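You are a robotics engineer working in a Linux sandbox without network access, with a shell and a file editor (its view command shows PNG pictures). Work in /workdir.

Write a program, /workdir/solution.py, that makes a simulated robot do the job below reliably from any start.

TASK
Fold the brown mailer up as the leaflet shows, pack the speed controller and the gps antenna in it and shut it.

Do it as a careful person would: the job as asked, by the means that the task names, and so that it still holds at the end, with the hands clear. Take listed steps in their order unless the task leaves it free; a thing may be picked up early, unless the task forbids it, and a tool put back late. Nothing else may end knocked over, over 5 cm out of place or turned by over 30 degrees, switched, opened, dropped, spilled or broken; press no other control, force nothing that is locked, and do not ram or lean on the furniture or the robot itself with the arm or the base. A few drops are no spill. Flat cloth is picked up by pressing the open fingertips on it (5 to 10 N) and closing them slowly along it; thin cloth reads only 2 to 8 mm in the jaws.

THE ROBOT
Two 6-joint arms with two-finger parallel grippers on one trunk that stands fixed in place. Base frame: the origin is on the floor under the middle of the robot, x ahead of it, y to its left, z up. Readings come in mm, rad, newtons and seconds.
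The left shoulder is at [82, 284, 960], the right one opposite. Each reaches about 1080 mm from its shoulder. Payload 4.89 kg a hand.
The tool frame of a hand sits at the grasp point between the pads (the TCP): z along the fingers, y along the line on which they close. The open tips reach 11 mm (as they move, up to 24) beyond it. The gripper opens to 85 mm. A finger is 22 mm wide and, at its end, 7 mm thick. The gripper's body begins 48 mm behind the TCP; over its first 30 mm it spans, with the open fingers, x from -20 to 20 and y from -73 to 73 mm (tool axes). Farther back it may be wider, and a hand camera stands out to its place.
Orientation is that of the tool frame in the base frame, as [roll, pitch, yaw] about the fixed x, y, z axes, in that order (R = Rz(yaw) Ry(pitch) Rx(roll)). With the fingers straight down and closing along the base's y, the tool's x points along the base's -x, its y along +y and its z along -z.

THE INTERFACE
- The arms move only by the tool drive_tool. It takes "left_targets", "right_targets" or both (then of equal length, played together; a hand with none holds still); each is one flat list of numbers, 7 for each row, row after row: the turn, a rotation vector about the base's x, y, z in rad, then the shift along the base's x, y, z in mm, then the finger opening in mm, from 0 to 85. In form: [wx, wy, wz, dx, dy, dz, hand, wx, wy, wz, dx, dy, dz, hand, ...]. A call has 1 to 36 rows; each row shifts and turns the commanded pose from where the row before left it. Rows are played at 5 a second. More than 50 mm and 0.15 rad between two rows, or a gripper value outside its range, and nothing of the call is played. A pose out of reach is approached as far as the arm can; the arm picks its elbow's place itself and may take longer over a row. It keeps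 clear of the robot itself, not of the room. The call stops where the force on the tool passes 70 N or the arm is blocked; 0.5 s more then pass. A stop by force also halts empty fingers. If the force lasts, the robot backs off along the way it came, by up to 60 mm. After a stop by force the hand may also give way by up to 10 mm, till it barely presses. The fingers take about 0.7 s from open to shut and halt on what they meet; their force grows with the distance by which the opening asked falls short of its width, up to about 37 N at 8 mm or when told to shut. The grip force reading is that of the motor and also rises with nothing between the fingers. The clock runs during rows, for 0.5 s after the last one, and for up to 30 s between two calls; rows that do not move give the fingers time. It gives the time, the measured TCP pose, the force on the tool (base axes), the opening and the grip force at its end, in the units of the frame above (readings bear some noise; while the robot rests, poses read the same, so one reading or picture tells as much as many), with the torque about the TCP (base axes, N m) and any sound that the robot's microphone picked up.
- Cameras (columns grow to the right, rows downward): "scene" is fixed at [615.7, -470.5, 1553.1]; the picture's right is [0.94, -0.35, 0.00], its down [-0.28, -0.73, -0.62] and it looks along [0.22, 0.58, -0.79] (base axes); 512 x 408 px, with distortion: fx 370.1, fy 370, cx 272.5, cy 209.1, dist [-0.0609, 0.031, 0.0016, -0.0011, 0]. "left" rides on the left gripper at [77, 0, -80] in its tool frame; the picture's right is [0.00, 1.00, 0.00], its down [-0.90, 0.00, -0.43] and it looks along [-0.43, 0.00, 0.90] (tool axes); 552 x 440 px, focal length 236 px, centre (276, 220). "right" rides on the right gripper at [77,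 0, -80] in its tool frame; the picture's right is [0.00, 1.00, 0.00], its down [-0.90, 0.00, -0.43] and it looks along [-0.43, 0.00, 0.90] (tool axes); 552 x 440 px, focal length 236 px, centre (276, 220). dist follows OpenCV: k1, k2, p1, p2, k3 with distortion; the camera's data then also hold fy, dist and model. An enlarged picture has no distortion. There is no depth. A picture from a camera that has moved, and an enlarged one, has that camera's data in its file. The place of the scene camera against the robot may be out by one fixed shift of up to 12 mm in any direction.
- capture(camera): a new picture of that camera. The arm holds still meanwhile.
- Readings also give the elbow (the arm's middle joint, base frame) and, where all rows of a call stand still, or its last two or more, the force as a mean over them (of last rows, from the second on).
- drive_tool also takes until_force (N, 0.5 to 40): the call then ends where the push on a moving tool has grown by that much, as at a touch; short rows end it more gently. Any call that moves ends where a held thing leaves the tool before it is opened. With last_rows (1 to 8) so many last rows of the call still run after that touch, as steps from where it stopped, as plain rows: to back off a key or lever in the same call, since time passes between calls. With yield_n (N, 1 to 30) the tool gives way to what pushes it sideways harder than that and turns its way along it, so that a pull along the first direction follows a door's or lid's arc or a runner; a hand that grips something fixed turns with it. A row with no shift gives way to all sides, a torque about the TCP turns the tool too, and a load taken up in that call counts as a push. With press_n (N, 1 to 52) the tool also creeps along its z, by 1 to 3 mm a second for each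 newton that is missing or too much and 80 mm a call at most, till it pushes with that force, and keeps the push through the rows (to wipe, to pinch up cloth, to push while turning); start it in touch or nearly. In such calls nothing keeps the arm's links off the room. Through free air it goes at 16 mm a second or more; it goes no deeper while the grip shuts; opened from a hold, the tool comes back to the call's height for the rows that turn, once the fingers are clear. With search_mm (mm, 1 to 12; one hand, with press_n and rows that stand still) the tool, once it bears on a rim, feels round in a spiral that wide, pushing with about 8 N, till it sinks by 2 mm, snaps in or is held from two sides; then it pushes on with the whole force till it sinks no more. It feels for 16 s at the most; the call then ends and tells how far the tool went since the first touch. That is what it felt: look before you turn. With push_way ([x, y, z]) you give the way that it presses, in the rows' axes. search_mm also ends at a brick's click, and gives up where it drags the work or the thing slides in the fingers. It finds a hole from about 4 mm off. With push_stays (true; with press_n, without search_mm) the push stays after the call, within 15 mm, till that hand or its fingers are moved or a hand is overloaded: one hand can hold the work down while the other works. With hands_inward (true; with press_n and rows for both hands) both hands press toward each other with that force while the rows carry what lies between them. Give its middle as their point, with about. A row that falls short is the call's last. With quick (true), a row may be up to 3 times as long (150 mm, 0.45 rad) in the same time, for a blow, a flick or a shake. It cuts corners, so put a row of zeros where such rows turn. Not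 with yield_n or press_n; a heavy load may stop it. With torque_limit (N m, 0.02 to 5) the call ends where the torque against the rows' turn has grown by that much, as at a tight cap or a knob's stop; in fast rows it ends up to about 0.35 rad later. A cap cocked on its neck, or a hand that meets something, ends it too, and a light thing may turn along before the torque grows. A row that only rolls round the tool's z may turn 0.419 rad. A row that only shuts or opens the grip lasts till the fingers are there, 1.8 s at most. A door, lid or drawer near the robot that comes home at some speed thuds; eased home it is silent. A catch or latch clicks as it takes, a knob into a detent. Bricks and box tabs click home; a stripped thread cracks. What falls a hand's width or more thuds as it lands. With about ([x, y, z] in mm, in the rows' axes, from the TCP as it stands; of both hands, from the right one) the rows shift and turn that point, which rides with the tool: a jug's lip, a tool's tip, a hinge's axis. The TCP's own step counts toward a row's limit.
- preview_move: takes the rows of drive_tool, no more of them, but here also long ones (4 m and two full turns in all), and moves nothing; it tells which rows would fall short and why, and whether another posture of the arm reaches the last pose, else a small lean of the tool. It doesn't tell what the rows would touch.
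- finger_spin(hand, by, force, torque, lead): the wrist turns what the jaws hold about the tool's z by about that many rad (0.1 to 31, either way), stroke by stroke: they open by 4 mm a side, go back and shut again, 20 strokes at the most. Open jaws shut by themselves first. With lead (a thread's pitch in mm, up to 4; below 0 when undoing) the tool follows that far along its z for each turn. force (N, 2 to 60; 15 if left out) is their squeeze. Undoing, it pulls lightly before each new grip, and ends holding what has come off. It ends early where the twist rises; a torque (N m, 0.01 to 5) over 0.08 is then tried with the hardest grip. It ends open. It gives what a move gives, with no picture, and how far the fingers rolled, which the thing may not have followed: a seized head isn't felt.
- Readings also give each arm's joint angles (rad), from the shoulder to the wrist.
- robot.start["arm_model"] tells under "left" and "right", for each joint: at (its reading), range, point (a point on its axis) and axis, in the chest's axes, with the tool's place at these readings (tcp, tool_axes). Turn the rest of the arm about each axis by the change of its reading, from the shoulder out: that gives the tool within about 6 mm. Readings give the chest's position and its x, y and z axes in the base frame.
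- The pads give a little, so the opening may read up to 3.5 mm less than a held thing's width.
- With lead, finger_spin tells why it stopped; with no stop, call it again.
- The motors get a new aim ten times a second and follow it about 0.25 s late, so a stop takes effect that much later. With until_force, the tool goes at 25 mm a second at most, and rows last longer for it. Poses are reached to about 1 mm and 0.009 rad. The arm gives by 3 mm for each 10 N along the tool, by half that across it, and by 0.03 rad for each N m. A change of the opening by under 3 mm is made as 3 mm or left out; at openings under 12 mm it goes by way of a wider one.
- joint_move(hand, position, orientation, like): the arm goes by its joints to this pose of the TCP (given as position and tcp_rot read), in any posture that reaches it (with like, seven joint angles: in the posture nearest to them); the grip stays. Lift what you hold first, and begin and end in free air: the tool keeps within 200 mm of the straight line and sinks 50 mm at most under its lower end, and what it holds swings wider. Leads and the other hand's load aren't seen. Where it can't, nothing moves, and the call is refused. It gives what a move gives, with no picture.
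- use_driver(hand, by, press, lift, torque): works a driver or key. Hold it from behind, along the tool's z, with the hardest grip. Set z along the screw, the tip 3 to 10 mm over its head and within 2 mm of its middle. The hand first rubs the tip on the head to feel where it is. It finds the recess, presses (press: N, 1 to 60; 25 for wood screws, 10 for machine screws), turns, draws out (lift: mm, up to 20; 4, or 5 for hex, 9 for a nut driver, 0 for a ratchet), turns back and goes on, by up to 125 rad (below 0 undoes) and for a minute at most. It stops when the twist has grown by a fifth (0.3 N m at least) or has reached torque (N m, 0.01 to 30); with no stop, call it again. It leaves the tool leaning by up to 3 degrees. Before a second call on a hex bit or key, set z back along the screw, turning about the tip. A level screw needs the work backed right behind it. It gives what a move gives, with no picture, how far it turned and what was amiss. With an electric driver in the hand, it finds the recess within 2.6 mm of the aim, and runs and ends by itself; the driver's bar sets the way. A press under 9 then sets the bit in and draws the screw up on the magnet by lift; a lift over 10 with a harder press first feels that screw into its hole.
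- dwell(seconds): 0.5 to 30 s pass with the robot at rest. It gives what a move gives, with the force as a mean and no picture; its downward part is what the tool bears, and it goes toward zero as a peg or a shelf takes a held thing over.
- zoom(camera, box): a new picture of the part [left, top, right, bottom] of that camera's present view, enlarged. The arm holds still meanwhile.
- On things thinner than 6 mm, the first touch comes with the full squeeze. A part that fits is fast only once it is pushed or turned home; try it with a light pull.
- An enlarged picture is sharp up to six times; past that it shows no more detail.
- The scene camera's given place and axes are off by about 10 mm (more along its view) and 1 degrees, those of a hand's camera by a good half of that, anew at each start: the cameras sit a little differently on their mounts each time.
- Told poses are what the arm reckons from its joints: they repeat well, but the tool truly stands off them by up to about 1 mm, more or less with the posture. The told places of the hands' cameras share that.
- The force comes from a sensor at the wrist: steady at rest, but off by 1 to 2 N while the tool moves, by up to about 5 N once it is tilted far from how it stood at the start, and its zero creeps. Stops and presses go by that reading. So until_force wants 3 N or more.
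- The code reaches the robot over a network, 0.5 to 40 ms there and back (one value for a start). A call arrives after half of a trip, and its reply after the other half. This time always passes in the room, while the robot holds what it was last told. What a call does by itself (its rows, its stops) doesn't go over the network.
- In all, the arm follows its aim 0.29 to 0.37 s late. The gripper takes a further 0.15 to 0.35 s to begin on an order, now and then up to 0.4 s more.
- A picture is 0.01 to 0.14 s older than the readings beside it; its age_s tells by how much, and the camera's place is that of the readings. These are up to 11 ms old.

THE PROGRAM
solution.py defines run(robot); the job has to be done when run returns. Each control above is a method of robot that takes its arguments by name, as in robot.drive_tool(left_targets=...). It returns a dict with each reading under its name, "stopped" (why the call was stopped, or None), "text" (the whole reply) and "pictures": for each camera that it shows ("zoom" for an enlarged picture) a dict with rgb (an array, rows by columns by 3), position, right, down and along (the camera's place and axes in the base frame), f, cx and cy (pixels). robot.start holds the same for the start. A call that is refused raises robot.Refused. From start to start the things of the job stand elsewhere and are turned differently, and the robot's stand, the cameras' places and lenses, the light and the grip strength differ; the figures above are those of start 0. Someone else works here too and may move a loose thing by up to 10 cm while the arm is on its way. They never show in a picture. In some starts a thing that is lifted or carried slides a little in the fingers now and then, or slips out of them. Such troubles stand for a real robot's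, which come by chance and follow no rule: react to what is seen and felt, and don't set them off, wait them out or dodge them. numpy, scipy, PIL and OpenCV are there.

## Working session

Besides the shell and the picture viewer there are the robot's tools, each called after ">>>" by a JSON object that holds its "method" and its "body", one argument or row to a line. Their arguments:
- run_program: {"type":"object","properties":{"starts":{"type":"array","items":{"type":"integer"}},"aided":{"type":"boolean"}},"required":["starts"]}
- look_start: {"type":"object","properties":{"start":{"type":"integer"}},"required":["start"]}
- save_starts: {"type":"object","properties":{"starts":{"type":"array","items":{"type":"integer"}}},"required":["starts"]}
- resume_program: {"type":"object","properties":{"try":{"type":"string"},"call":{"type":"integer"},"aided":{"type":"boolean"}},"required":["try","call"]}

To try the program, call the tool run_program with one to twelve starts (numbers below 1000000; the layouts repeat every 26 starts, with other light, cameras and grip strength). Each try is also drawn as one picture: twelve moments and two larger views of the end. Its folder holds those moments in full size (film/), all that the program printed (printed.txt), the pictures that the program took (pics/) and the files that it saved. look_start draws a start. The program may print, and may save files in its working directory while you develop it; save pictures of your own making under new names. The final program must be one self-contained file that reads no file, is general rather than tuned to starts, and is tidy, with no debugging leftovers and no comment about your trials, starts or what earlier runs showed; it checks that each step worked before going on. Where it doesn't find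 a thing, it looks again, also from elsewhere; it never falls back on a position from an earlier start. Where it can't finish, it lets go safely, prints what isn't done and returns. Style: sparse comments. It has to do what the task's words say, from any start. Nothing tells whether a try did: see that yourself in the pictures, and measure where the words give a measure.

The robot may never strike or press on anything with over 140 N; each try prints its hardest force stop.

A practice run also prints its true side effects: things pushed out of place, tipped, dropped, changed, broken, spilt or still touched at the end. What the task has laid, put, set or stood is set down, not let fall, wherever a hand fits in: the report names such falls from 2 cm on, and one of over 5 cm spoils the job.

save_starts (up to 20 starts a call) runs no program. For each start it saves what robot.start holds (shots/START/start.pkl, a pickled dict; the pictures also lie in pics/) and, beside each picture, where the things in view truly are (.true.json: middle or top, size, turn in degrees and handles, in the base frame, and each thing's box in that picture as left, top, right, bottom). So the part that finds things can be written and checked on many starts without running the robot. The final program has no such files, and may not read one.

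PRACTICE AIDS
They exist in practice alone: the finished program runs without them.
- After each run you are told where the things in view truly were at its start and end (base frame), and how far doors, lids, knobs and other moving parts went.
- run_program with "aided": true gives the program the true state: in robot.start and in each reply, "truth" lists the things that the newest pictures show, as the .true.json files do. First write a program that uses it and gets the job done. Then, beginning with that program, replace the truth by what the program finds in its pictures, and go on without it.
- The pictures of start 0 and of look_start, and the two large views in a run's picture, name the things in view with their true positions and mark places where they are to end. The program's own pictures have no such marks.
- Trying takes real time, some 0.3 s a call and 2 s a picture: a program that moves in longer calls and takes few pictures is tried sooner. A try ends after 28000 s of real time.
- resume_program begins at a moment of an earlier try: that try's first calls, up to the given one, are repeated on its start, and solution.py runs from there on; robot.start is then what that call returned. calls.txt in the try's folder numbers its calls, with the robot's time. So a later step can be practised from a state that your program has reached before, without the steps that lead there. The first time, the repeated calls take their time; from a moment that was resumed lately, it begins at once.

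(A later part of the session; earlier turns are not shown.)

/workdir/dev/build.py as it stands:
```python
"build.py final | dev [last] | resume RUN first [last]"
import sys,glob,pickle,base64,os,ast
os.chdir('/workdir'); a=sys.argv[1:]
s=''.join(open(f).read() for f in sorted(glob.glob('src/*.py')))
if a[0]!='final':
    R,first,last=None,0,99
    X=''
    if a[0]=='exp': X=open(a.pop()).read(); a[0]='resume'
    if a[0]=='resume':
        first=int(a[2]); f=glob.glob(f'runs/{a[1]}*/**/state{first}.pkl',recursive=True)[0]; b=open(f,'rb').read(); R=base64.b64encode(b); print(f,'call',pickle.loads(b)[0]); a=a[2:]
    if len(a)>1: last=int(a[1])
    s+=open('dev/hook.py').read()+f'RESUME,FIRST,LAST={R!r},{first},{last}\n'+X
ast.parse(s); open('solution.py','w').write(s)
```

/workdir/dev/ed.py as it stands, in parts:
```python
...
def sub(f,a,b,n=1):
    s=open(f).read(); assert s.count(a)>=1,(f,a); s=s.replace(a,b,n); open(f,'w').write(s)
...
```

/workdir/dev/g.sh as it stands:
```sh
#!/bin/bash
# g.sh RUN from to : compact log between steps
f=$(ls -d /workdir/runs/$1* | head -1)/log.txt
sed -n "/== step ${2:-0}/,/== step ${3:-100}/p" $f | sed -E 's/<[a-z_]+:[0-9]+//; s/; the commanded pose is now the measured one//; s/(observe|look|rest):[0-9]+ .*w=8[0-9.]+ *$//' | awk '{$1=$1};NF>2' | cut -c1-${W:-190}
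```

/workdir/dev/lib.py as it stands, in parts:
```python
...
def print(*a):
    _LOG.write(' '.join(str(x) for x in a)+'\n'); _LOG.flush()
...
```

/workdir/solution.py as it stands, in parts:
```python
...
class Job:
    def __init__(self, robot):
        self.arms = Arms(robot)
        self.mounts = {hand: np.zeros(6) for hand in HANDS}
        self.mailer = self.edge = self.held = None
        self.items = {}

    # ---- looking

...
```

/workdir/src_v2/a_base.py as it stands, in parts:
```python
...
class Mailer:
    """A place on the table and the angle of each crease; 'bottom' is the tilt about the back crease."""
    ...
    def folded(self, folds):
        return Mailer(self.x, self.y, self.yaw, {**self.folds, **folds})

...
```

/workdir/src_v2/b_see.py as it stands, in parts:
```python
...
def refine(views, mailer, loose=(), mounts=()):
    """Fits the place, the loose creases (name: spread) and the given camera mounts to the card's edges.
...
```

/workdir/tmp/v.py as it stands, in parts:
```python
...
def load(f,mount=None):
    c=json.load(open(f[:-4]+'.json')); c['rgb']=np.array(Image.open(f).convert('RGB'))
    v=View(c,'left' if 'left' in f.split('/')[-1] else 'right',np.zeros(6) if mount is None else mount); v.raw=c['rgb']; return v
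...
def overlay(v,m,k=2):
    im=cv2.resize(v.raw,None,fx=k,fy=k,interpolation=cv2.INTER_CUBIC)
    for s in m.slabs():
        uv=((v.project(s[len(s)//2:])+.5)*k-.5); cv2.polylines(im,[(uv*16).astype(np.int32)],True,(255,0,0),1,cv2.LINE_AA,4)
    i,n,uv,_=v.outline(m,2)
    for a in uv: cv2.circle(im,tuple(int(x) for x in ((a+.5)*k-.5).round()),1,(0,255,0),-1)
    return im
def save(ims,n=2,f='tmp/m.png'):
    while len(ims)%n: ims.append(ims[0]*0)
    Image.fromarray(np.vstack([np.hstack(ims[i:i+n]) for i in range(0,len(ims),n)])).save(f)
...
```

```bash
cd /workdir && cut -c1-170 runs/044_start23/log.txt | grep -v SEE | awk 'NF>5' | tail -60; ls runs/044_start23; tail -5 runs/044_start23/printed.txt
```

```text
== step 99 exp after call 0 edge 581.3316334820632
[1] 356s observe:678<press_tabs_home:987  lF=[ 0  1 -1] w=84.8 rF=[0 0 0] w=85.1 M(715 -1 741 y92 t0) rfe=89 row=90 rwt=82 riw=97 low=90 lwt=80 liw=99 lbe=89 spe[714, 33,
[4] 362s press_tabs_home:990<experiment:1214  lF=[0 0 0] w=0.0 rF=[ 0 -1  0] w=0.0  lfe=89
[5] 363s press_tabs_home:991<experiment:1214  lF=[0 0 0] w=0.0 rF=[ 0 -1  0] w=0.0 
[6] 365s press_tabs_home:992<experiment:1214  lF=[-3  0 21] w=0.0 rF=[-4 -1 19] w=0.0  lwt=82 liw=97
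[7] 366s press_tabs_home:993<experiment:1214  lF=[ 0  0 -1] w=0.0 rF=[0 0 0] w=0.0 
       {'rwt': 83.1, 'riw': 96.1, 'lwt': 82.5, 'liw': 96.7, 'LID': -0.1, 'rw': 0.4, 'lw': -1.2, 'TF': 0.2}
[8] 372s observe:678<fold_flaps:1069  lF=[ 0  1 -1] w=84.8 rF=[0 0 0] w=84.8 
[11] 374s sweep:1059<fold_flaps:1072  lF=[ 0  1 -1] w=30.4 rF=[ 0  0 -1] w=0.0  FW=89 BW=89
[12] 378s sweep:1060<fold_flaps:1072  lF=[ 0  1 -1] w=30.4 
[13] 380s sweep:1060<fold_flaps:1072  lF=[-1  1 -1] w=2.6 M(715 0 741 y92 t0)
[14] 383s sweep:1061<fold_flaps:1072  rF=[ 0  0 -1] w=0.0 M(715 0 742 y92 t0) TF=56
[15] 384s sweep:1062<fold_flaps:1072  lF=[ 0  1 -1] w=30.0 M(715 0 741 y92 t0)
[16] 386s sweep:1063<fold_flaps:1072  lF=[ 0  0 -1] w=30.0 
[17] 388s observe:678<fold_flaps:1074  lF=[ 0  0 -1] w=85.1 rF=[0 0 0] w=85.1 
[20] 390s sweep:1059<fold_flaps:1072  lF=[ 0  0 -1] w=0.0 rF=[ 0 -1  0] w=22.1 
[21] 394s sweep:1060<fold_flaps:1072  rF=[ 0 -1  0] w=22.1 
[22] 396s sweep:1060<fold_flaps:1072  rF=[0 0 0] w=2.6 M(715 0 742 y92 t0)
[23] 402s sweep:1061<fold_flaps:1072  lF=[ 0  0 -1] w=0.0 M(714 -1 742 y92 t0) rw=89
[24] 403s sweep:1062<fold_flaps:1072  rF=[0 0 0] w=22.1 M(714 -1 741 y93 t0)
[25] 405s sweep:1063<fold_flaps:1072  rF=[ 1  0 -1] w=22.1 
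[26] 407s observe:678<fold_flaps:1074  lF=[ 0  0 -1] w=84.8 rF=[0 0 0] w=85.1 
[29] 410s sweep:1059<fold_flaps:1072  lF=[0 0 0] w=22.4 rF=[ 0 -1  0] w=0.0 
[30] 414s sweep:1060<fold_flaps:1072  lF=[0 0 0] w=22.4 M(714 -1 741 y92 t0)
[31] 416s sweep:1060<fold_flaps:1072  lF=[0 0 0] w=2.6 M(713 -1 742 y93 t0)
[32] 422s sweep:1061<fold_flaps:1072  rF=[ 0  1 -1] w=0.0 M(714 -1 742 y93 t0) rwt=84 riw=96 lw=88
[33] 423s sweep:1062<fold_flaps:1072  lF=[0 0 0] w=22.1 M(714 -1 741 y93 t0)
[34] 425s sweep:1063<fold_flaps:1072  lF=[0 0 0] w=22.1  TF=54
[35] 427s observe:678<fold_flaps:1074  lF=[ 0  0 -1] w=85.1 rF=[ 0  0 -1] w=85.1 
       {'rwt': 83.5, 'riw': 95.7, 'lwt': 82.7, 'liw': 96.5, 'LID': -1.3, 'rw': 88.8, 'lw': 87.9, 'TF': 53.7}
[38] 429s shut:1085<experiment:1216  lF=[ 0  0 -1] w=0.0 
[39] 431s shut:1086<experiment:1216  lF=[0 0 0] w=0.0 
[40] 433s shut:1087<experiment:1216  lF=[-1  1  6] w=0.0 
[41] 434s shut:1088<experiment:1216  rF=[ 0 -1 -1] w=36.3 
[42] 438s shut:1089<experiment:1216  rF=[4 0 5] w=36.3  LID=48 TF=114
[43] 441s shut:1091<experiment:1216  rF=[ 0 -2  5] w=37.0 M(713 -1 741 y93 t0) LID=72 TF=103
[44] 443s shut:1092<experiment:1216  rF=[1 0 1] w=35.3  BW=91 LID=90 TF=89 spe[712, 32, 751] !! stopped in row 6 (right hand): the held thing left the tool; the commanded
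[45] 444s shut:1092<experiment:1216  rF=[-2 -2  4] w=35.3 
[46] 445s shut:1097<experiment:1216  rF=[ 0 -1 -1] w=35.3 M(714 -2 741 y93 t0) gps[715, -38, 751]
[47] 447s shut:1098<experiment:1216  lF=[ 0  0 -2] w=0.0 
[48] 448s observe:678<shut:1099  lF=[ 0  1 -1] w=85.1 rF=[0 0 0] w=85.1 
       {'rwt': 83.7, 'riw': 95.6, 'lwt': 82.8, 'liw': 96.5, 'LID': 90.4, 'rw': 88.9, 'lw': 89.0, 'TF': 89.2}
calls.txt
film
film.png
log.txt
pics
printed.txt
solution.py
state99.pkl
The mailer is packed and shut.
```

```bash
cd /workdir && cat dev/ed.py && python3 - <<'E'
exec(open('dev/ed.py').read())
sub(D,"""        self.held = None

    def press_tabs_home""","""        self.held = None
        self.press_tabs_home()

    def press_tabs_home""")
E
python3 dev/build.py final && python3 - <<'E'
import ast,re
s=open('/workdir/solution.py').read()
t=ast.parse(s)
names=[n.name for n in ast.walk(t) if isinstance(n,(ast.FunctionDef,ast.ClassDef))]+[x.id for n in t.body if isinstance(n,ast.Assign) for tg in n.targets for x in ast.walk(tg) if isinstance(x,ast.Name)]
print([n for n in names if len(re.findall(r'\b'+n+r'\b',s))<2])
print([(i+1,len(l)) for i,l in enumerate(s.split('\n')) if len(l)>120])
E
python3 dev/mock.py q 2>&1 | tail -5; cp -r src src_v3; python3 dev/build.py dev
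```

```text
A,B,C,D=[f'/workdir/src/{n}.py' for n in ('a_base','b_see','c_arms','d_job')]
def sub(f,a,b,n=1):
    s=open(f).read(); assert s.count(a)>=1,(f,a); s=s.replace(a,b,n); open(f,'w').write(s)
def between(f,a,b,new):
    s=open(f).read(); i=s.index(a); j=s.index(b,i); open(f,'w').write(s[:i]+new+s[j:])
['run']
[(1060, 121)]
time 340 calls 157 pics 39
```

>>> {"method": "run_program", "body": {
  "starts": [1,2,3,4,5,6],
  "aided": true
}}

```text
start 1: the program ran to its end; ended at 411 s after 196 calls; force stops 0; side effects: none; picture: runs/045_start1/film.png
truly, at the start (base frame, mm): brown mailer middle [773.0, -46.0, 741.0], turned -58.0 degrees; speed controller middle [778.0, 363.0, 748.0], turned -129.0 degrees; brown mailer inside top [776.0, -44.0, 743.0], turned -58.0 degrees; gps antenna middle [669.0, -384.0, 748.0], turned -72.0 degrees; brown mailer left inner wall middle [679.0, 106.0, 741.0], turned to -0.0 degrees (shut 90.0, open 0.0); brown mailer left wall top middle [696.0, 78.0, 741.0], turned to -0.0 degrees (shut 90.0, open 0.0); brown mailer left back ear middle [787.0, 83.0, 741.0], turned to 0.0 degrees (shut 90.0, open 0.0); brown mailer left outer wall middle [713.0, 50.0, 741.0], turned to -0.0 degrees (shut 90.0, open 0.0); brown mailer left lid wing middle [860.0, 118.0, 741.0], turned to 0.0 degrees (shut 90.0, open 0.0); brown mailer right front ear middle [759.0, -175.0, 741.0], turned to -0.0 degrees (shut 90.0, open 0.0); brown mailer left front ear middle [651.0, 0.0, 741.0], turned to -0.0 degrees (shut 90.0, open 0.0); brown mailer front wall middle [704.0, -88.0, 741.0], turned to 0.0 degrees (shut 90.0, open 0.0); brown mailer back wall middle [842.0, -3.0, 741.0], turned to -0.0 degrees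 (shut 90.0, open 0.0); brown mailer lid middle [909.0, 39.0, 741.0], turned to -0.0 degrees (shut 90.0, open 0.0); brown mailer right wall top middle [849.0, -170.0, 741.0], turned to -0.0 degrees (shut 90.0, open 0.0); brown mailer right inner wall middle [866.0, -197.0, 741.0], turned to -0.0 degrees (shut 90.0, open 0.0)
truly, at the end (base frame, mm): brown mailer middle [710.0, -4.0, 741.0], turned 89.0 degrees; speed controller middle [708.0, 29.0, 751.0], turned -1.0 degrees; brown mailer inside top [706.0, -4.0, 743.0], turned 89.0 degrees; gps antenna middle [666.0, -420.0, 748.0], turned -72.0 degrees; brown mailer tuck flap middle [657.0, -3.0, 926.0], turned to -0.7 degrees (shut 90.0, open 0.0); brown mailer right lid wing middle [660.0, 90.0, 851.0], turned to 0.4 degrees (shut 90.0, open 0.0); brown mailer lid middle [658.0, -3.0, 850.0], turned to -0.6 degrees (shut 90.0, open 0.0); brown mailer left lid wing middle [656.0, -96.0, 851.0], turned to -1.1 degrees (shut 90.0, open 0.0); brown mailer right wall top middle [711.0, 76.0, 801.0], turned to 82.0 degrees (shut 90.0, open 0.0); brown mailer back wall middle [658.0, -3.0, 771.0], turned to 90.1 degrees (shut 90.0, open 0.0); brown mailer right inner wall middle [711.0, 73.0, 773.0], turned to 97.2 degrees (shut 90.0, open 0.0); brown mailer right outer wall middle [711.0, 80.0, 771.0], turned to 89.6 degrees (shut 90.0, open 0.0); brown mailer left wall top middle [708.0, -84.0, 801.0], turned to 83.2 degrees (shut 90.0, open 0.0); brown mailer front wall middle [762.0, -5.0, 771.0], turned to 89.4 degrees (shut 90.0, open 0.0); brown mailer left inner wall middle [708.0, -80.0, 773.0], turned to 96.1 degrees (shut 90.0, open 0.0); brown mailer left outer wall middle [708.0, -87.0, 771.0], turned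 to 89.6 degrees (shut 90.0, open 0.0)
truly, parts that move: brown mailer left inner wall turns from 90 (shut) to 0 (open) degrees: -0 at the start, -0 to 99.3 on the way, 96.1 at the end; brown mailer left wall top turns from 90 (shut) to 0 (open) degrees: -0 at the start, -0.1 to 99.3 on the way, 83.2 at the end; brown mailer left back ear turns from 90 (shut) to 0 (open) degrees: 0 at the start, 0 to 90 on the way, 89.4 at the end; brown mailer left outer wall turns from 90 (shut) to 0 (open) degrees: -0 at the start, -0.5 to 90.4 on the way, 89.6 at the end; brown mailer left lid wing turns from 90 (shut) to 0 (open) degrees: 0 at the start, -1.2 to 0.3 on the way, -1.1 at the end; brown mailer right front ear turns from 90 (shut) to 0 (open) degrees: -0 at the start, -0 to 89.9 on the way, 89.4 at the end; brown mailer left front ear turns from 90 (shut) to 0 (open) degrees: -0 at the start, -0 to 90 on the way, 89.4 at the end; brown mailer front wall turns from 90 (shut) to 0 (open) degrees: 0 at the start, 0 to 118.4 on the way, 89.4 at the end
Stopped: the speed controller could not be picked up. Not done: pack the items, fold the flaps of the lid, shut the lid

start 2: the program ran to its end; ended at 164 s after 79 calls; force stops 0; side effects: none; picture: runs/045_start2/film.png
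truly, at the start (base frame, mm): brown mailer middle [714.0, 17.0, 741.0], turned -112.0 degrees; speed controller middle [809.0, 299.0, 748.0], turned -167.0 degrees; brown mailer inside top [718.0, 15.0, 743.0], turned -112.0 degrees; gps antenna middle [800.0, -263.0, 748.0], turned -74.0 degrees; brown mailer right inner wall middle [648.0, -149.0, 741.0], turned to -0.0 degrees (shut 90.0, open 0.0); brown mailer right wall top middle [660.0, -119.0, 741.0], turned to -0.0 degrees (shut 90.0, open 0.0); brown mailer left inner wall middle [780.0, 182.0, 741.0], turned to -0.0 degrees (shut 90.0, open 0.0); brown mailer left front ear middle [678.0, 141.0, 741.0], turned to -0.0 degrees (shut 90.0, open 0.0); brown mailer right front ear middle [602.0, -49.0, 741.0], turned to -0.0 degrees (shut 90.0, open 0.0); brown mailer left wall top middle [768.0, 152.0, 741.0], turned to -0.0 degrees (shut 90.0, open 0.0); brown mailer right outer wall middle [672.0, -88.0, 741.0], turned to -0.0 degrees (shut 90.0, open 0.0); brown mailer left outer wall middle [756.0, 122.0, 741.0], turned to -0.0 degrees (shut 90.0, open 0.0); brown mailer right back ear middle [750.0, -108.0, 741.0], turned to 0.0 degrees (shut 90.0, open 0.0); brown mailer front wall middle [639.0, 47.0, 741.0], turned to 0.0 degrees (shut 90.0, open 0.0); brown mailer left back ear middle [826.0, 82.0, 741.0], turned to 0.0 degrees (shut 90.0, open 0.0); brown mailer right lid wing middle [829.0, -130.0, 741.0], turned to 0.0 degrees (shut 90.0, open 0.0)
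truly, at the end (base frame, mm): brown mailer middle [765.0, -22.0, 741.0], turned 87.0 degrees; speed controller middle [809.0, 299.0, 748.0], turned -167.0 degrees; brown mailer inside top [761.0, -21.0, 743.0], turned 87.0 degrees; gps antenna middle [667.0, -419.0, 748.0], turned -89.0 degrees; brown mailer left front ear middle [825.0, -128.0, 766.0], turned to 0.1 degrees (shut 90.0, open 0.0); brown mailer front wall middle [831.0, -25.0, 766.0], turned to 58.9 degrees (shut 90.0, open 0.0); brown mailer left outer wall middle [758.0, -134.0, 742.0], turned to 0.1 degrees (shut 90.0, open 0.0); brown mailer left wall top middle [756.0, -167.0, 742.0], turned to -0.2 degrees (shut 90.0, open 0.0); brown mailer left inner wall middle [754.0, -199.0, 742.0], turned to 0.1 degrees (shut 90.0, open 0.0); brown mailer left back ear middle [689.0, -120.0, 763.0], turned to 0.2 degrees (shut 90.0, open 0.0); brown mailer left lid wing middle [638.0, -108.0, 825.0], turned to 0.3 degrees (shut 90.0, open 0.0); brown mailer right front ear middle [816.0, 58.0, 777.0], turned to 83.9 degrees (shut 90.0, open 0.0); brown mailer back wall middle [694.0, -17.0, 764.0], turned to 49.8 degrees (shut 90.0, open 0.0); brown mailer lid middle [643.0, -14.0, 825.0], turned to 0.0 degrees (shut 90.0, open 0.0); brown mailer right back ear middle [717.0, 65.0, 777.0], turned to 80.0 degrees (shut 90.0, open 0.0); brown mailer right outer wall middle [771.0, 91.0, 742.0], turned to 0.4 degrees (shut 90.0, open 0.0)
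truly, parts that move: brown mailer right inner wall turns from 90 (shut) to 0 (open) degrees: -0 at the start, -0.4 to -0 on the way, -0.3 at the end; brown mailer right wall top turns from 90 (shut) to 0 (open) degrees: -0 at the start, -0.2 to -0 on the way, -0.1 at the end; brown mailer left inner wall turns from 90 (shut) to 0 (open) degrees: -0 at the start, -0 to 0.3 on the way, 0.1 at the end; brown mailer left front ear turns from 90 (shut) to 0 (open) degrees: -0 at the start, -0 to 0.1 on the way, 0.1 at the end; brown mailer right front ear turns from 90 (shut) to 0 (open) degrees: -0 at the start, -0 to 84.1 on the way, 83.9 at the end; brown mailer left wall top turns from 90 (shut) to 0 (open) degrees: -0 at the start, -0.2 to -0 on the way, -0.2 at the end; brown mailer right outer wall turns from 90 (shut) to 0 (open) degrees: -0 at the start, -1.8 to 0.6 on the way, 0.4 at the end; brown mailer left outer wall turns from 90 (shut) to 0 (open) degrees: -0 at the start, -0.4 to 0.3 on the way, 0.1 at the end
Stopped: the mailer does not look as it should. Not done: fold the first side, fold the second side, pack the items, fold the flaps of the lid, shut the lid

start 3: the program ran to its end; ended at 428 s after 202 calls; force stops 0; side effects: none; picture: runs/045_start3/film.png
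truly, at the start (base frame, mm): brown mailer middle [855.0, -100.0, 741.0], turned 129.0 degrees; speed controller middle [726.0, 316.0, 748.0], turned 126.0 degrees; brown mailer inside top [852.0, -103.0, 743.0], turned 129.0 degrees; gps antenna middle [861.0, -317.0, 748.0], turned -125.0 degrees; brown mailer tuck flap middle [672.0, -249.0, 741.0], turned to -0.0 degrees (shut 90.0, open 0.0); brown mailer lid middle [730.0, -201.0, 741.0], turned to -0.0 degrees (shut 90.0, open 0.0); brown mailer right lid wing middle [671.0, -129.0, 741.0], turned to 0.0 degrees (shut 90.0, open 0.0); brown mailer left lid wing middle [789.0, -274.0, 741.0], turned to 0.0 degrees (shut 90.0, open 0.0); brown mailer right inner wall middle [743.0, 38.0, 741.0], turned to -0.0 degrees (shut 90.0, open 0.0); brown mailer back wall middle [792.0, -151.0, 741.0], turned to -0.0 degrees (shut 90.0, open 0.0); brown mailer right wall top middle [763.0, 13.0, 741.0], turned to -0.0 degrees (shut 90.0, open 0.0); brown mailer right back ear middle [729.0, -71.0, 741.0], turned to 0.0 degrees (shut 90.0, open 0.0); brown mailer left back ear middle [858.0, -230.0, 741.0], turned to 0.0 degrees (shut 90.0, open 0.0); brown mailer right outer wall middle [784.0, -13.0, 741.0], turned to -0.0 degrees (shut 90.0, open 0.0)
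truly, at the end (base frame, mm): brown mailer middle [698.0, -5.0, 741.0], turned 85.0 degrees; speed controller middle [699.0, 30.0, 751.0], turned -5.0 degrees; brown mailer inside top [694.0, -5.0, 743.0], turned 85.0 degrees; gps antenna middle [666.0, -420.0, 748.0], turned -125.0 degrees; brown mailer tuck flap middle [645.0, -1.0, 926.0], turned to -0.7 degrees (shut 90.0, open 0.0); brown mailer right lid wing middle [654.0, 92.0, 851.0], turned to 0.4 degrees (shut 90.0, open 0.0); brown mailer lid middle [646.0, -1.0, 850.0], turned to -0.8 degrees (shut 90.0, open 0.0); brown mailer left lid wing middle [638.0, -94.0, 851.0], turned to -1.3 degrees (shut 90.0, open 0.0); brown mailer right wall top middle [705.0, 75.0, 801.0], turned to 83.2 degrees (shut 90.0, open 0.0); brown mailer back wall middle [647.0, -1.0, 771.0], turned to 90.1 degrees (shut 90.0, open 0.0); brown mailer right inner wall middle [705.0, 71.0, 773.0], turned to 96.1 degrees (shut 90.0, open 0.0); brown mailer right outer wall middle [705.0, 78.0, 771.0], turned to 89.6 degrees (shut 90.0, open 0.0); brown mailer left wall top middle [691.0, -85.0, 801.0], turned to 83.3 degrees (shut 90.0, open 0.0); brown mailer front wall middle [750.0, -10.0, 771.0], turned to 89.5 degrees (shut 90.0, open 0.0); brown mailer left inner wall middle [691.0, -81.0, 773.0], turned to 96.0 degrees (shut 90.0, open 0.0); brown mailer left outer wall middle [691.0, -89.0, 771.0], turned to 89.6 degrees (shut 90.0, open 0.0)
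truly, parts that move: brown mailer tuck flap turns from 90 (shut) to 0 (open) degrees: -0 at the start, -0.7 to 0.4 on the way, -0.7 at the end; brown mailer lid turns from 90 (shut) to 0 (open) degrees: -0 at the start, -1.5 to 2.5 on the way, -0.8 at the end; brown mailer right lid wing turns from 90 (shut) to 0 (open) degrees: 0 at the start, -0.1 to 1.6 on the way, 0.4 at the end; brown mailer left lid wing turns from 90 (shut) to 0 (open) degrees: 0 at the start, -1.4 to 0.5 on the way, -1.3 at the end; brown mailer right inner wall turns from 90 (shut) to 0 (open) degrees: -0 at the start, -0 to 99.3 on the way, 96.1 at the end; brown mailer back wall turns from 90 (shut) to 0 (open) degrees: -0 at the start, -0.1 to 122.8 on the way, 90.1 at the end; brown mailer right wall top turns from 90 (shut) to 0 (open) degrees: -0 at the start, -0 to 99.1 on the way, 83.2 at the end; brown mailer right back ear turns from 90 (shut) to 0 (open) degrees: 0 at the start, 0 to 89.8 on the way, 89.4 at the end
Stopped: the speed controller could not be picked up. Not done: pack the items, fold the flaps of the lid, shut the lid

start 4: the program ran to its end; ended at 203 s after 94 calls; force stops 0; side effects: none; picture: runs/045_start4/film.png
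truly, at the start (base frame, mm): brown mailer middle [823.0, -182.0, 741.0], turned 52.0 degrees; speed controller middle [902.0, 217.0, 748.0], turned 162.0 degrees; brown mailer inside top [820.0, -179.0, 743.0], turned 52.0 degrees; gps antenna middle [968.0, -287.0, 748.0], turned 82.0 degrees; brown mailer left back ear middle [698.0, -214.0, 741.0], turned to 0.0 degrees (shut 90.0, open 0.0); brown mailer left lid wing middle [639.0, -158.0, 741.0], turned to 0.0 degrees (shut 90.0, open 0.0); brown mailer left inner wall middle [715.0, -323.0, 741.0], turned to -0.0 degrees (shut 90.0, open 0.0); brown mailer left wall top middle [734.0, -297.0, 741.0], turned to -0.0 degrees (shut 90.0, open 0.0); brown mailer left outer wall middle [754.0, -271.0, 741.0], turned to -0.0 degrees (shut 90.0, open 0.0); brown mailer lid middle [696.0, -84.0, 741.0], turned to -0.0 degrees (shut 90.0, open 0.0); brown mailer back wall middle [759.0, -132.0, 741.0], turned to -0.0 degrees (shut 90.0, open 0.0); brown mailer left front ear middle [824.0, -312.0, 741.0], turned to -0.0 degrees (shut 90.0, open 0.0); brown mailer tuck flap middle [636.0, -38.0, 741.0], turned to -0.0 degrees (shut 90.0, open 0.0)
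truly, at the end (base frame, mm): brown mailer middle [790.0, -40.0, 742.0], turned 83.0 degrees; speed controller middle [766.0, 340.0, 748.0], turned 180.0 degrees; brown mailer inside top [786.0, -40.0, 743.0], turned 83.0 degrees; gps antenna middle [765.0, -470.0, 748.0], turned 67.0 degrees; brown mailer left front ear middle [845.0, -150.0, 764.0], turned to 0.2 degrees (shut 90.0, open 0.0); brown mailer front wall middle [859.0, -49.0, 765.0], turned to 51.6 degrees (shut 90.0, open 0.0); brown mailer left outer wall middle [776.0, -152.0, 742.0], turned to 0.2 degrees (shut 90.0, open 0.0); brown mailer left wall top middle [772.0, -185.0, 742.0], turned to -0.1 degrees (shut 90.0, open 0.0); brown mailer left inner wall middle [768.0, -217.0, 742.0], turned to 0.2 degrees (shut 90.0, open 0.0); brown mailer left back ear middle [698.0, -132.0, 742.0], turned to 0.3 degrees (shut 90.0, open 0.0); brown mailer right front ear middle [871.0, 53.0, 764.0], turned to 0.1 degrees (shut 90.0, open 0.0); brown mailer back wall middle [709.0, -30.0, 742.0], turned to 0.1 degrees (shut 90.0, open 0.0); brown mailer right outer wall middle [804.0, 72.0, 742.0], turned to 0.1 degrees (shut 90.0, open 0.0); brown mailer right wall top middle [808.0, 105.0, 742.0], turned to -0.1 degrees (shut 90.0, open 0.0); brown mailer right back ear middle [723.0, 71.0, 742.0], turned to 0.7 degrees (shut 90.0, open 0.0); brown mailer left lid wing middle [619.0, -113.0, 741.0], turned to 0.1 degrees (shut 90.0, open 0.0)
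truly, parts that move: brown mailer left back ear turns from 90 (shut) to 0 (open) degrees: 0 at the start, 0 to 0.3 on the way, 0.3 at the end; brown mailer left lid wing turns from 90 (shut) to 0 (open) degrees: 0 at the start, 0 to 0.2 on the way, 0.1 at the end; brown mailer left inner wall turns from 90 (shut) to 0 (open) degrees: -0 at the start, -0 to 0.2 on the way, 0.2 at the end; brown mailer left wall top turns from 90 (shut) to 0 (open) degrees: -0 at the start, -0.2 to -0 on the way, -0.1 at the end; brown mailer left outer wall turns from 90 (shut) to 0 (open) degrees: -0 at the start, -0 to 0.2 on the way, 0.2 at the end; brown mailer lid turns from 90 (shut) to 0 (open) degrees: -0 at the start, -0 to 0.1 on the way, -0 at the end; brown mailer back wall turns from 90 (shut) to 0 (open) degrees: -0 at the start, -0.1 to 0.2 on the way, 0.1 at the end; brown mailer left front ear turns from 90 (shut) to 0 (open) degrees: -0 at the start, -0 to 0.2 on the way, 0.2 at the end
Stopped: the mailer does not look as it should. Not done: fold the front wall, fold the back wall, fold the first side, fold the second side, pack the items, fold the flaps of the lid, shut the lid

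start 5: the program ran to its end; ended at 440 s after 211 calls; force stops 0; side effects: none; picture: runs/045_start5/film.png
truly, at the start (base frame, mm): brown mailer middle [751.0, -48.0, 741.0], turned -124.0 degrees; speed controller middle [793.0, 317.0, 748.0], turned -54.0 degrees; brown mailer inside top [754.0, -50.0, 743.0], turned -124.0 degrees; gps antenna middle [784.0, -269.0, 748.0], turned 128.0 degrees; brown mailer right inner wall middle [651.0, -195.0, 741.0], turned to -0.0 degrees (shut 90.0, open 0.0); brown mailer right wall top middle [669.0, -169.0, 741.0], turned to -0.0 degrees (shut 90.0, open 0.0); brown mailer right back ear middle [759.0, -177.0, 741.0], turned to 0.0 degrees (shut 90.0, open 0.0); brown mailer right outer wall middle [687.0, -142.0, 741.0], turned to -0.0 degrees (shut 90.0, open 0.0); brown mailer right lid wing middle [831.0, -216.0, 741.0], turned to 0.0 degrees (shut 90.0, open 0.0); brown mailer left front ear middle [742.0, 81.0, 741.0], turned to -0.0 degrees (shut 90.0, open 0.0); brown mailer right front ear middle [627.0, -88.0, 741.0], turned to -0.0 degrees (shut 90.0, open 0.0); brown mailer front wall middle [684.0, -3.0, 741.0], turned to 0.0 degrees (shut 90.0, open 0.0); brown mailer left wall top middle [832.0, 73.0, 741.0], turned to -0.0 degrees (shut 90.0, open 0.0); brown mailer left outer wall middle [814.0, 46.0, 741.0], turned to -0.0 degrees (shut 90.0, open 0.0); brown mailer left inner wall middle [850.0, 99.0, 741.0], turned to -0.0 degrees (shut 90.0, open 0.0); brown mailer back wall middle [818.0, -94.0, 741.0], turned to -0.0 degrees (shut 90.0, open 0.0)
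truly, at the end (base frame, mm): brown mailer left wall top middle [714.0, -82.0, 801.0], turned to 81.9 degrees (shut 90.0, open 0.0); brown mailer right wall top middle [708.0, 78.0, 801.0], turned to 83.4 degrees (shut 90.0, open 0.0); brown mailer left lid wing middle [713.0, -74.0, 777.0], turned to 89.1 degrees (shut 90.0, open 0.0); brown mailer right lid wing middle [707.0, 71.0, 777.0], turned to 89.0 degrees (shut 90.0, open 0.0); brown mailer left outer wall middle [714.0, -85.0, 771.0], turned to 89.6 degrees (shut 90.0, open 0.0); brown mailer left inner wall middle [714.0, -78.0, 773.0], turned to 97.3 degrees (shut 90.0, open 0.0); brown mailer right outer wall middle [707.0, 82.0, 771.0], turned to 89.6 degrees (shut 90.0, open 0.0); brown mailer right inner wall middle [708.0, 75.0, 773.0], turned to 95.8 degrees (shut 90.0, open 0.0); brown mailer lid middle [710.0, -2.0, 799.0], turned to 90.7 degrees (shut 90.0, open 0.0); brown mailer back wall middle [660.0, -4.0, 771.0], turned to 91.0 degrees (shut 90.0, open 0.0); brown mailer front wall middle [763.0, 0.0, 771.0], turned to 89.4 degrees (shut 90.0, open 0.0); leaflet middle [1113.0, 21.0, 873.0], turned -83.0 degrees
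truly, parts that move: brown mailer right inner wall turns from 90 (shut) to 0 (open) degrees: -0 at the start, -0 to 99.3 on the way, 95.8 at the end; brown mailer right wall top turns from 90 (shut) to 0 (open) degrees: -0 at the start, -0.1 to 99.2 on the way, 83.4 at the end; brown mailer right back ear turns from 90 (shut) to 0 (open) degrees: 0 at the start, 0 to 90 on the way, 89.5 at the end; brown mailer right outer wall turns from 90 (shut) to 0 (open) degrees: -0 at the start, -1.6 to 90.4 on the way, 89.6 at the end; brown mailer right lid wing turns from 90 (shut) to 0 (open) degrees: 0 at the start, 0 to 89.1 on the way, 89 at the end; brown mailer left front ear turns from 90 (shut) to 0 (open) degrees: -0 at the start, -0 to 90 on the way, 89.4 at the end; brown mailer right front ear turns from 90 (shut) to 0 (open) degrees: -0 at the start, -0 to 90 on the way, 89.4 at the end; brown mailer front wall turns from 90 (shut) to 0 (open) degrees: 0 at the start, -1.1 to 118.1 on the way, 89.4 at the end
The mailer is packed and shut.

start 6: the program ran to its end; ended at 419 s after 210 calls; force stops 0; side effects: none; picture: runs/045_start6/film.png
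truly, at the start (base frame, mm): brown mailer middle [798.0, -4.0, 741.0], turned -120.0 degrees; speed controller middle [688.0, 303.0, 748.0], turned 98.0 degrees; brown mailer inside top [802.0, -6.0, 743.0], turned -120.0 degrees; gps antenna middle [781.0, -263.0, 748.0], turned 76.0 degrees; brown mailer right inner wall middle [710.0, -159.0, 741.0], turned to -0.0 degrees (shut 90.0, open 0.0); brown mailer right wall top middle [726.0, -131.0, 741.0], turned to -0.0 degrees (shut 90.0, open 0.0); brown mailer right outer wall middle [742.0, -102.0, 741.0], turned to -0.0 degrees (shut 90.0, open 0.0); brown mailer right back ear middle [817.0, -132.0, 741.0], turned to 0.0 degrees (shut 90.0, open 0.0); brown mailer left front ear middle [780.0, 124.0, 741.0], turned to -0.0 degrees (shut 90.0, open 0.0); brown mailer right front ear middle [678.0, -54.0, 741.0], turned to -0.0 degrees (shut 90.0, open 0.0); brown mailer right lid wing middle [892.0, -165.0, 741.0], turned to 0.0 degrees (shut 90.0, open 0.0); brown mailer left inner wall middle [886.0, 150.0, 741.0], turned to -0.0 degrees (shut 90.0, open 0.0); brown mailer left wall top middle [871.0, 123.0, 741.0], turned to -0.0 degrees (shut 90.0, open 0.0); brown mailer front wall middle [728.0, 36.0, 741.0], turned to 0.0 degrees (shut 90.0, open 0.0); brown mailer left outer wall middle [854.0, 94.0, 741.0], turned to -0.0 degrees (shut 90.0, open 0.0); brown mailer back wall middle [869.0, -44.0, 741.0], turned to -0.0 degrees (shut 90.0, open 0.0)
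truly, at the end (base frame, mm): brown mailer middle [694.0, -9.0, 741.0], turned 81.0 degrees; speed controller middle [700.0, 26.0, 751.0], turned -9.0 degrees; brown mailer inside top [690.0, -8.0, 743.0], turned 81.0 degrees; gps antenna middle [666.0, -419.0, 748.0], turned 61.0 degrees; brown mailer tuck flap middle [641.0, 0.0, 926.0], turned to 0.0 degrees (shut 90.0, open 0.0); brown mailer right lid wing middle [658.0, 92.0, 851.0], turned to 0.4 degrees (shut 90.0, open 0.0); brown mailer lid middle [642.0, 0.0, 850.0], turned to -0.7 degrees (shut 90.0, open 0.0); brown mailer left lid wing middle [627.0, -93.0, 851.0], turned to -1.2 degrees (shut 90.0, open 0.0); brown mailer right wall top middle [707.0, 70.0, 801.0], turned to 82.4 degrees (shut 90.0, open 0.0); brown mailer back wall middle [643.0, 0.0, 771.0], turned to 89.9 degrees (shut 90.0, open 0.0); brown mailer left wall top middle [681.0, -88.0, 801.0], turned to 82.8 degrees (shut 90.0, open 0.0); brown mailer right inner wall middle [706.0, 67.0, 773.0], turned to 96.8 degrees (shut 90.0, open 0.0); brown mailer right outer wall middle [707.0, 74.0, 771.0], turned to 89.6 degrees (shut 90.0, open 0.0); brown mailer left inner wall middle [682.0, -84.0, 773.0], turned to 96.4 degrees (shut 90.0, open 0.0); brown mailer front wall middle [745.0, -17.0, 771.0], turned to 89.5 degrees (shut 90.0, open 0.0); brown mailer left outer wall middle [681.0, -91.0, 771.0], turned to 89.6 degrees (shut 90.0, open 0.0)
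truly, parts that move: brown mailer right inner wall turns from 90 (shut) to 0 (open) degrees: -0 at the start, -0 to 110.4 on the way, 96.8 at the end; brown mailer right wall top turns from 90 (shut) to 0 (open) degrees: -0 at the start, -0.1 to 99.1 on the way, 82.4 at the end; brown mailer right outer wall turns from 90 (shut) to 0 (open) degrees: -0 at the start, -1.8 to 90.4 on the way, 89.6 at the end; brown mailer right back ear turns from 90 (shut) to 0 (open) degrees: 0 at the start, -0.1 to 90 on the way, 89.4 at the end; brown mailer left front ear turns from 90 (shut) to 0 (open) degrees: -0 at the start, -0 to 90 on the way, 89.4 at the end; brown mailer right front ear turns from 90 (shut) to 0 (open) degrees: -0 at the start, -0 to 90 on the way, 89.4 at the end; brown mailer right lid wing turns from 90 (shut) to 0 (open) degrees: 0 at the start, 0 to 1.7 on the way, 0.4 at the end; brown mailer left inner wall turns from 90 (shut) to 0 (open) degrees: -0 at the start, -0 to 108.6 on the way, 96.4 at the end
Stopped: the speed controller could not be picked up. Not done: pack the items, fold the flaps of the lid, shut the lid
```

```bash
cd /workdir && W=200 dev/g.sh 045_start1 5 | head -40; echo ------; W=200 dev/g.sh 045_start2 2 | tail -32; echo -----;  W=200 dev/g.sh 045_start4 1 | tail -32
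```

```text
== step 5 pack the items after call 134 edge 579.9160170826573
SEE[137] observe:680 2 714.3 -1.7 y92.2 a=0.89 {'lid': -2} err [-1.7 -0.7 0.2]
[138] 312s pack_item:1040 lF=[0 1 2] w=85.2 rF=[-1 -1 0] w=84.8
[139] 317s pick:725 lF=[-1 2 1] w=66.8
ITEM[140] {'spe': array([0., 0.])}
[141] 318s pick:733 lF=[-1 1 1] w=66.8
[142] 322s pick:734 lF=[0 2 1] w=66.8
[143] 323s pick:735 lF=[-1 2 2] w=38.0
[144] 324s pick:737 lF=[0 1 0] w=38.0 spe[778, 363, 769]
[145] 330s lay_in:1024 lF=[0 1 0] w=38.0 spe[732, 233, 768]
SEE[147] observe:680 1 714.4 -1.4 y92.3 a=0.89 {'lid': -2} err [-1.6 -0.4 0.3]
ITEM[149] {'spe': array([45.2, 19.3])}
[150] 336s lay_in:1031 lF=[0 2 0] w=38.0 spe[712, 31, 824]
[151] 339s set_down:747 lF=[-1 2 1] w=38.0 spe[713, 31, 755] !! TOUCH
[152] 341s set_down:750 lF=[0 1 1] w=45.2 spe[713, 31, 751]
[153] 342s set_down:752 lF=[0 0 0] w=45.2
[154] 343s pack_item:1042 lF=[0 2 0] w=85.2
ITEM[155] {'spe': array([48.1, 1.8])}
[156] 345s pack_item:1044 lF=[0 1 1] w=85.2
[157] 348s pack_item:1040 lF=[0 2 1] w=85.2 rF=[-2 -1 0] w=84.8
[158] 351s pick:725 lF=[-1 1 3] w=66.0 LID=3
[160] 352s pick:728 lF=[0 1 1] w=66.0 LID=1
[161] 356s find_item:697 lF=[0 1 1] w=85.2
ITEM[162] {'gps': array([-1.7, 0.9]), 'spe': array([0.1, 0.5])}
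[163] 360s pick:725 lF=[ 0 2 10] w=45.6
[165] 361s pick:728 lF=[0 2 1] w=45.6 LID=-2
[166] 364s find_item:697 lF=[0 1 1] w=85.2
ITEM[167] {'gps': array([-2.1, 1.1]), 'spe': array([ 0.4, -0.3])}
[168] 368s pick:725 lF=[ 0 0 11] w=45.6
[170] 369s pick:728 lF=[0 1 1] w=45.6
[171] 373s find_item:697 lF=[0 1 1] w=85.2 M(715 -2 741 y92 t0) BW=90
ITEM[172] {'gps': array([-1.6, 1.1]), 'spe': array([ 0.2, -1.2])}
[173] 377s pick:725 lF=[ 0 2 11] w=45.6
[175] 378s pick:728 lF=[0 1 1] w=45.6
[176] 381s find_item:697 lF=[0 1 1] w=85.2 M(713 -2 741 y91 t0) spe[711, 30, 751]
ITEM[177] {'gps': array([-1.5, 0.9]), 'spe': array([ 0.3, -0.5])}
[178] 385s pick:725 lF=[-1 1 11] w=45.6
[180] 386s pick:728 lF=[0 2 1] w=45.6
[181] 390s find_item:697 lF=[0 2 1] w=85.2 M(712 -3 741 y90 t0)
ITEM[182] {'gps': array([-1.6, 0.7]), 'spe': array([ 0.5, -1.8])}
------
== step 2 fold the back wall after call 51 edge 579.3283419420947
[52] 114s raise_back:895 lF=[ 2 0 -1] w=0.0 M(771 -21 741 y90 t0)
[53] 115s raise_back:896 lF=[2 1 0] w=0.0
[54] 117s raise_back:897 lF=[ 3 1 14] w=0.0 M(772 -21 741 y90 t0)
[55] 121s bring:845 rF=[ 2 -2 6] w=3.2 M(718 -22 793 y89 t91) FW=0 BW=90
[56] 123s bring:845 rF=[-5 2 12] w=3.2 M(691 -21 785 y89 t122) BW=122
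[57] 126s bring:845 rF=[ 0 -3 6] w=3.2 M(734 -21 791 y89 t73) FW=17 row=-2 BW=73
[58] 128s raise_back:901 lF=[ 2 1 -1] w=0.0 M(728 -21 790 y90 t68) FW=22 BW=67
[59] 131s bring:845 rF=[-2 2 7] w=2.7 M(772 -21 742 y90 t0) FW=90 row=0 BW=52
[60] 133s bring:845 rF=[-2 -2 6] w=2.7 M(774 -20 742 y90 t0) FW=118
[61] 135s bring:845 rF=[-1 -2 7] w=2.7 M(772 -21 741 y90 t0) FW=85
[62] 139s observe:678 lF=[0 0 0] w=85.2 M(772 -20 741 y90 t0)
SEE[63] observe:680 1 770.1 -23.7 y89.8 a=0.73 {'front': 83, 'back': 53, 'lid': -1} err [-1.9 -3.7 -0.2]
SEE[63] observe:683 1 770.1 -23.7 y89.8 a=0.73 {'front': 83, 'back': 53, 'lid': -1} err [-1.9 -3.7 -0.2]
== step 3 fold the first side after call 63 edge 579.3283419420947
[64] 142s fold_ears:920 lF=[0 1 0] w=0.0
[65] 146s fold_ears:921 lF=[2 0 0] w=0.0 M(772 -20 742 y90 t0) rfe=84
[66] 147s fold_ears:920 lF=[ 1 0 -1] w=0.0 M(772 -20 741 y90 t0)
[67] 151s fold_ears:921 lF=[0 0 0] w=0.0 M(771 -21 741 y90 t0) rbe=80 BW=49
[68] 154s observe:678 lF=[ 1 0 -1] w=85.2 M(772 -20 742 y90 t0)
SEE[69] observe:680 1 769.9 -22.1 y89.9 a=0.64 {('front ear', 1): 83, ('back ear', 1): 85} err [-2.1 -2.1 -0.1]
SEE[69] observe:683 1 769.9 -22.2 y89.9 a=0.64 {('front ear', 1): 84, ('back ear', 1): 85} err [-2.1 -2.2 -0.1]
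SEE[71] observe:680 1 769.9 -22.7 y89.8 a=0.68 {('front ear', 1): 85, ('back ear', 1): 85} err [-2.1 -2.7 -0.2]
SEE[73] observe:680 1 770.5 -22.4 y89.3 a=0.62 {('front ear', 1): 85, ('back ear', 1): 85} err [-1.5 -2.4 -0.7]
SEE[73] observe:683 1 770.5 -22.5 y89.3 a=0.62 {('front ear', 1): 85, ('back ear', 1): 85} err [-1.5 -2.5 -0.7]
SEE[75] observe:680 1 770.1 -22.3 y89.8 a=0.68 {('front ear', 1): 85, ('back ear', 1): 85} err [-1.9 -2.3 -0.2]
FAILED the mailer does not look as it should
[76] 160s let_go:1114 lF=[1 0 0] w=85.2
[77] 161s let_go:1115 lF=[1 0 0] w=85.2
[78] 162s let_go:1114 rF=[0 0 0] w=17.2 M(763 -19 744 y88 t3) FW=63
[79] 164s let_go:1115 rF=[0 0 0] w=16.8 M(765 -22 741 y87 t0) FW=59
END 79 163.6
-----
[67] 151s drag:813 lF=[1 0 0] w=0.0 rF=[ 0 0 -1] w=0.0
[68] 156s find_blank:664 lF=[0 0 0] w=85.2 rF=[ 0 -1 0] w=85.2
SEE[70] find_blank:668 2 740.8 -100.9 y-90.6 a=0.82 err [-0.2 -0.9 0.4]
[72] 166s raise_front:866 rF=[0 0 0] w=29.7
[73] 169s raise_front:867 lF=[ 0 0 -2] w=0.0
[74] 171s raise_front:868 lF=[-5 1 15] w=0.0 M(741 -100 741 y-91 t0)
SEE[75] raise_front:869 1 740.2 -102.6 y-90.6 a=0.89 err [-0.8 -2.6 0.4]
[76] 175s raise_front:872 rF=[-2 1 -2] w=7.2 M(743 -100 741 y-91 t0) FW=30
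[77] 177s raise_front:873 rF=[2 2 2] w=2.7 FW=34
[78] 178s raise_front:874 lF=[ 0 -1 -3] w=0.0
[80] 184s bring:845 rF=[1 1 5] w=3.3 M(739 -100 741 y-91 t0) FW=90
[81] 189s bring:845 rF=[-3 -2 9] w=3.3 M(815 -95 742 y44 t0)
[82] 191s bring:845 rF=[ 1 -3 7] w=3.3 M(799 -19 741 y90 t0)
[83] 193s observe:678 lF=[ 0 -1 -2] w=85.2 M(799 -19 742 y90 t0)
[84] capture M(799 -19 741 y90 t0)
SEE[84] observe:680 1 797.6 -20.5 y89.8 a=0.53 {'front': 89} err [-1.4 -1.5 -0.2]
SEE[84] observe:683 1 797.6 -20.5 y89.8 a=0.52 {'front': 89} err [-1.4 -1.5 -0.2]
[85] 194s observe:678 lF=[ 1 0 -2] w=85.2 M(799 -19 742 y90 t0)
SEE[86] observe:680 1 797.5 -20.2 y89.9 a=0.61 {'front': 89} err [-1.5 -1.2 -0.1]
SEE[86] observe:683 1 797.5 -20.1 y89.9 a=0.61 {'front': 89} err [-1.5 -1.1 -0.1]
[87] 196s observe:678 lF=[ 0 -1 -3] w=85.2 M(799 -19 741 y90 t0)
[88] capture M(799 -19 742 y90 t0)
SEE[88] observe:680 1 797.7 -20.1 y89.8 a=0.49 {'front': 90} err [-1.3 -1.1 -0.2]
SEE[88] observe:683 1 797.7 -20.0 y89.8 a=0.48 {'front': 90} err [-1.3 -1. -0.2]
SEE[90] observe:680 1 797.8 -20.1 y89.8 a=0.57 {'front': 89} err [-1.2 -1.1 -0.2]
SEE[90] observe:683 1 797.8 -20.1 y89.8 a=0.57 {'front': 89} err [-1.2 -1.1 -0.2]
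FAILED the mailer does not look as it should
[91] 199s let_go:1114 lF=[ 1 -1 -2] w=85.2
[92] 200s let_go:1115 lF=[ 1 -1 -1] w=85.2
[93] 202s let_go:1114 rF=[0 0 0] w=17.7 M(787 -18 743 y89 t1) FW=69
[94] 203s let_go:1115 rF=[ 1 0 -1] w=16.8 M(790 -40 742 y83 t0) FW=52
END 94 202.9
```

```bash
cd /workdir && ls runs/045_start4/pics | tail -12; ls runs/045_start1/pics | tail -42 | grep png | tr '\n' ' '; cat tmp/v.py | head -60; cat tmp/mont.py
```

```text
092_right.json
092_right.png
098_right.json
098_right.png
109_left.json
109_left.png
111_left.json
111_left.png
113_left.json
113_left.png
115_left.json
115_left.png
161_right.png 168_left.png 169_right.png 172_left.png 180_right.png 182_left.png 189_left.png 193_left.png 196_left.png 199_left.png 202_left.png 204_left.png 207_left.png 209_left.png 213_left.png 215_left.png 218_left.png 220_left.png 223_left.png 226_left.png 229_left.png import sys,glob,json,pickle,time,os
os.chdir('/workdir')
exec(''.join(open(f).read() for f in ('src/a_base.py','src/b_see.py')))
np.set_printoptions(precision=1,suppress=True,linewidth=160)
from PIL import Image
def load(f,mount=None):
    c=json.load(open(f[:-4]+'.json')); c['rgb']=np.array(Image.open(f).convert('RGB'))
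    v=View(c,'left' if 'left' in f.split('/')[-1] else 'right',np.zeros(6) if mount is None else mount); v.raw=c['rgb']; return v
def show(m):
    if isinstance(m,Mailer): return f"{np.r_[m.x,m.y,wrap(m.yaw)]} "+' '.join(f"{k if isinstance(k,str) else k[0]+'%+d'%k[1]}={v:.0f}" for k,v in m.folds.items())
    return np.r_[m[0][:2],heading(m[1][:,0])]
def overlay(v,m,k=2):
    im=cv2.resize(v.raw,None,fx=k,fy=k,interpolation=cv2.INTER_CUBIC)
    for s in m.slabs():
        uv=((v.project(s[len(s)//2:])+.5)*k-.5); cv2.polylines(im,[(uv*16).astype(np.int32)],True,(255,0,0),1,cv2.LINE_AA,4)
    i,n,uv,_=v.outline(m,2)
    for a in uv: cv2.circle(im,tuple(int(x) for x in ((a+.5)*k-.5).round()),1,(0,255,0),-1)
    return im
def save(ims,n=2,f='tmp/m.png'):
    while len(ims)%n: ims.append(ims[0]*0)
    Image.fromarray(np.vstack([np.hstack(ims[i:i+n]) for i in range(0,len(ims),n)])).save(f)
def truth(n):
    T=json.load(open(glob.glob(f'shots/{n}/pics/*scene.true.json')[0])); T=T if isinstance(T,list) else T.get('things',T)
    return {t['name']:np.r_[(t.get('centre') or t.get('middle'))[:2],t.get('yaw',0)] for t in T if t.get('centre') or t.get('middle')}
import sys
from PIL import Image, ImageDraw
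out=sys.argv[1]; n=int(sys.argv[2]); fs=sys.argv[3:]
ims=[Image.open(f).convert('RGB') for f in fs]
W=max(i.width for i in ims);H=max(i.height for i in ims)
o=Image.new('RGB',(W*n,H*((len(ims)+n-1)//n)))
for i,im in enumerate(ims):
    ImageDraw.Draw(im).text((4,4),fs[i].split('/')[-1],fill=(255,0,0))
    o.paste(im,((i%n)*W,(i//n)*H))
o.save(out)
```

```bash
cd /workdir && cat > tmp/t1.py <<'E'
exec(open('tmp/v.py').read())
def st(run,k): return pickle.load(open(f'runs/{run}/state{k}.pkl','rb'))[1]
ims=[]
S=st('045_start4',1); mo=S['mounts']; print(mo)
v=load('runs/045_start4/pics/109_left.png',mo['left']); m=Mailer(797.6,-20.5,89.8,{'front':89}); m,a=refine([v],m,{'front':3}); print(a)
ims+= [overlay(v,m), cv2.resize(np.dstack([(v.card*127+128).astype(np.uint8)]*3),None,fx=2,fy=2)]
S=st('045_start2',3); mo=S['mounts']; print(mo)
f=sorted(glob.glob('runs/045_start2/pics/*left.png'))[-4]
v=load(f,mo['left']); m=Mailer(*S['mailer']).folded({('front ear',1):85,('back ear',1):85}); m,a=refine([v],m,{('front ear',1):5,('back ear',1):5}); print(a)
ims+= [overlay(v,m), cv2.resize(np.dstack([(v.card*127+128).astype(np.uint8)]*3),None,fx=2,fy=2)]
save([i[100:800,150:1000] for i in ims])
E
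python3 tmp/t1.py
```

```text
{'left': array([ 1.7,  4.8,  7.7, -0.6, -0.2,  0. ]), 'right': array([-3.8, -1.4,  9. , -0.4,  0.1, -0.1])}
0.5333333333333333
{'left': array([ 0.2, -5.5,  9.3,  0.5,  0.6, -0.4]), 'right': array([-4.3, -5.2, -0.3, -0.2,  0.5, -0.5])}
0.6403269754768393
```

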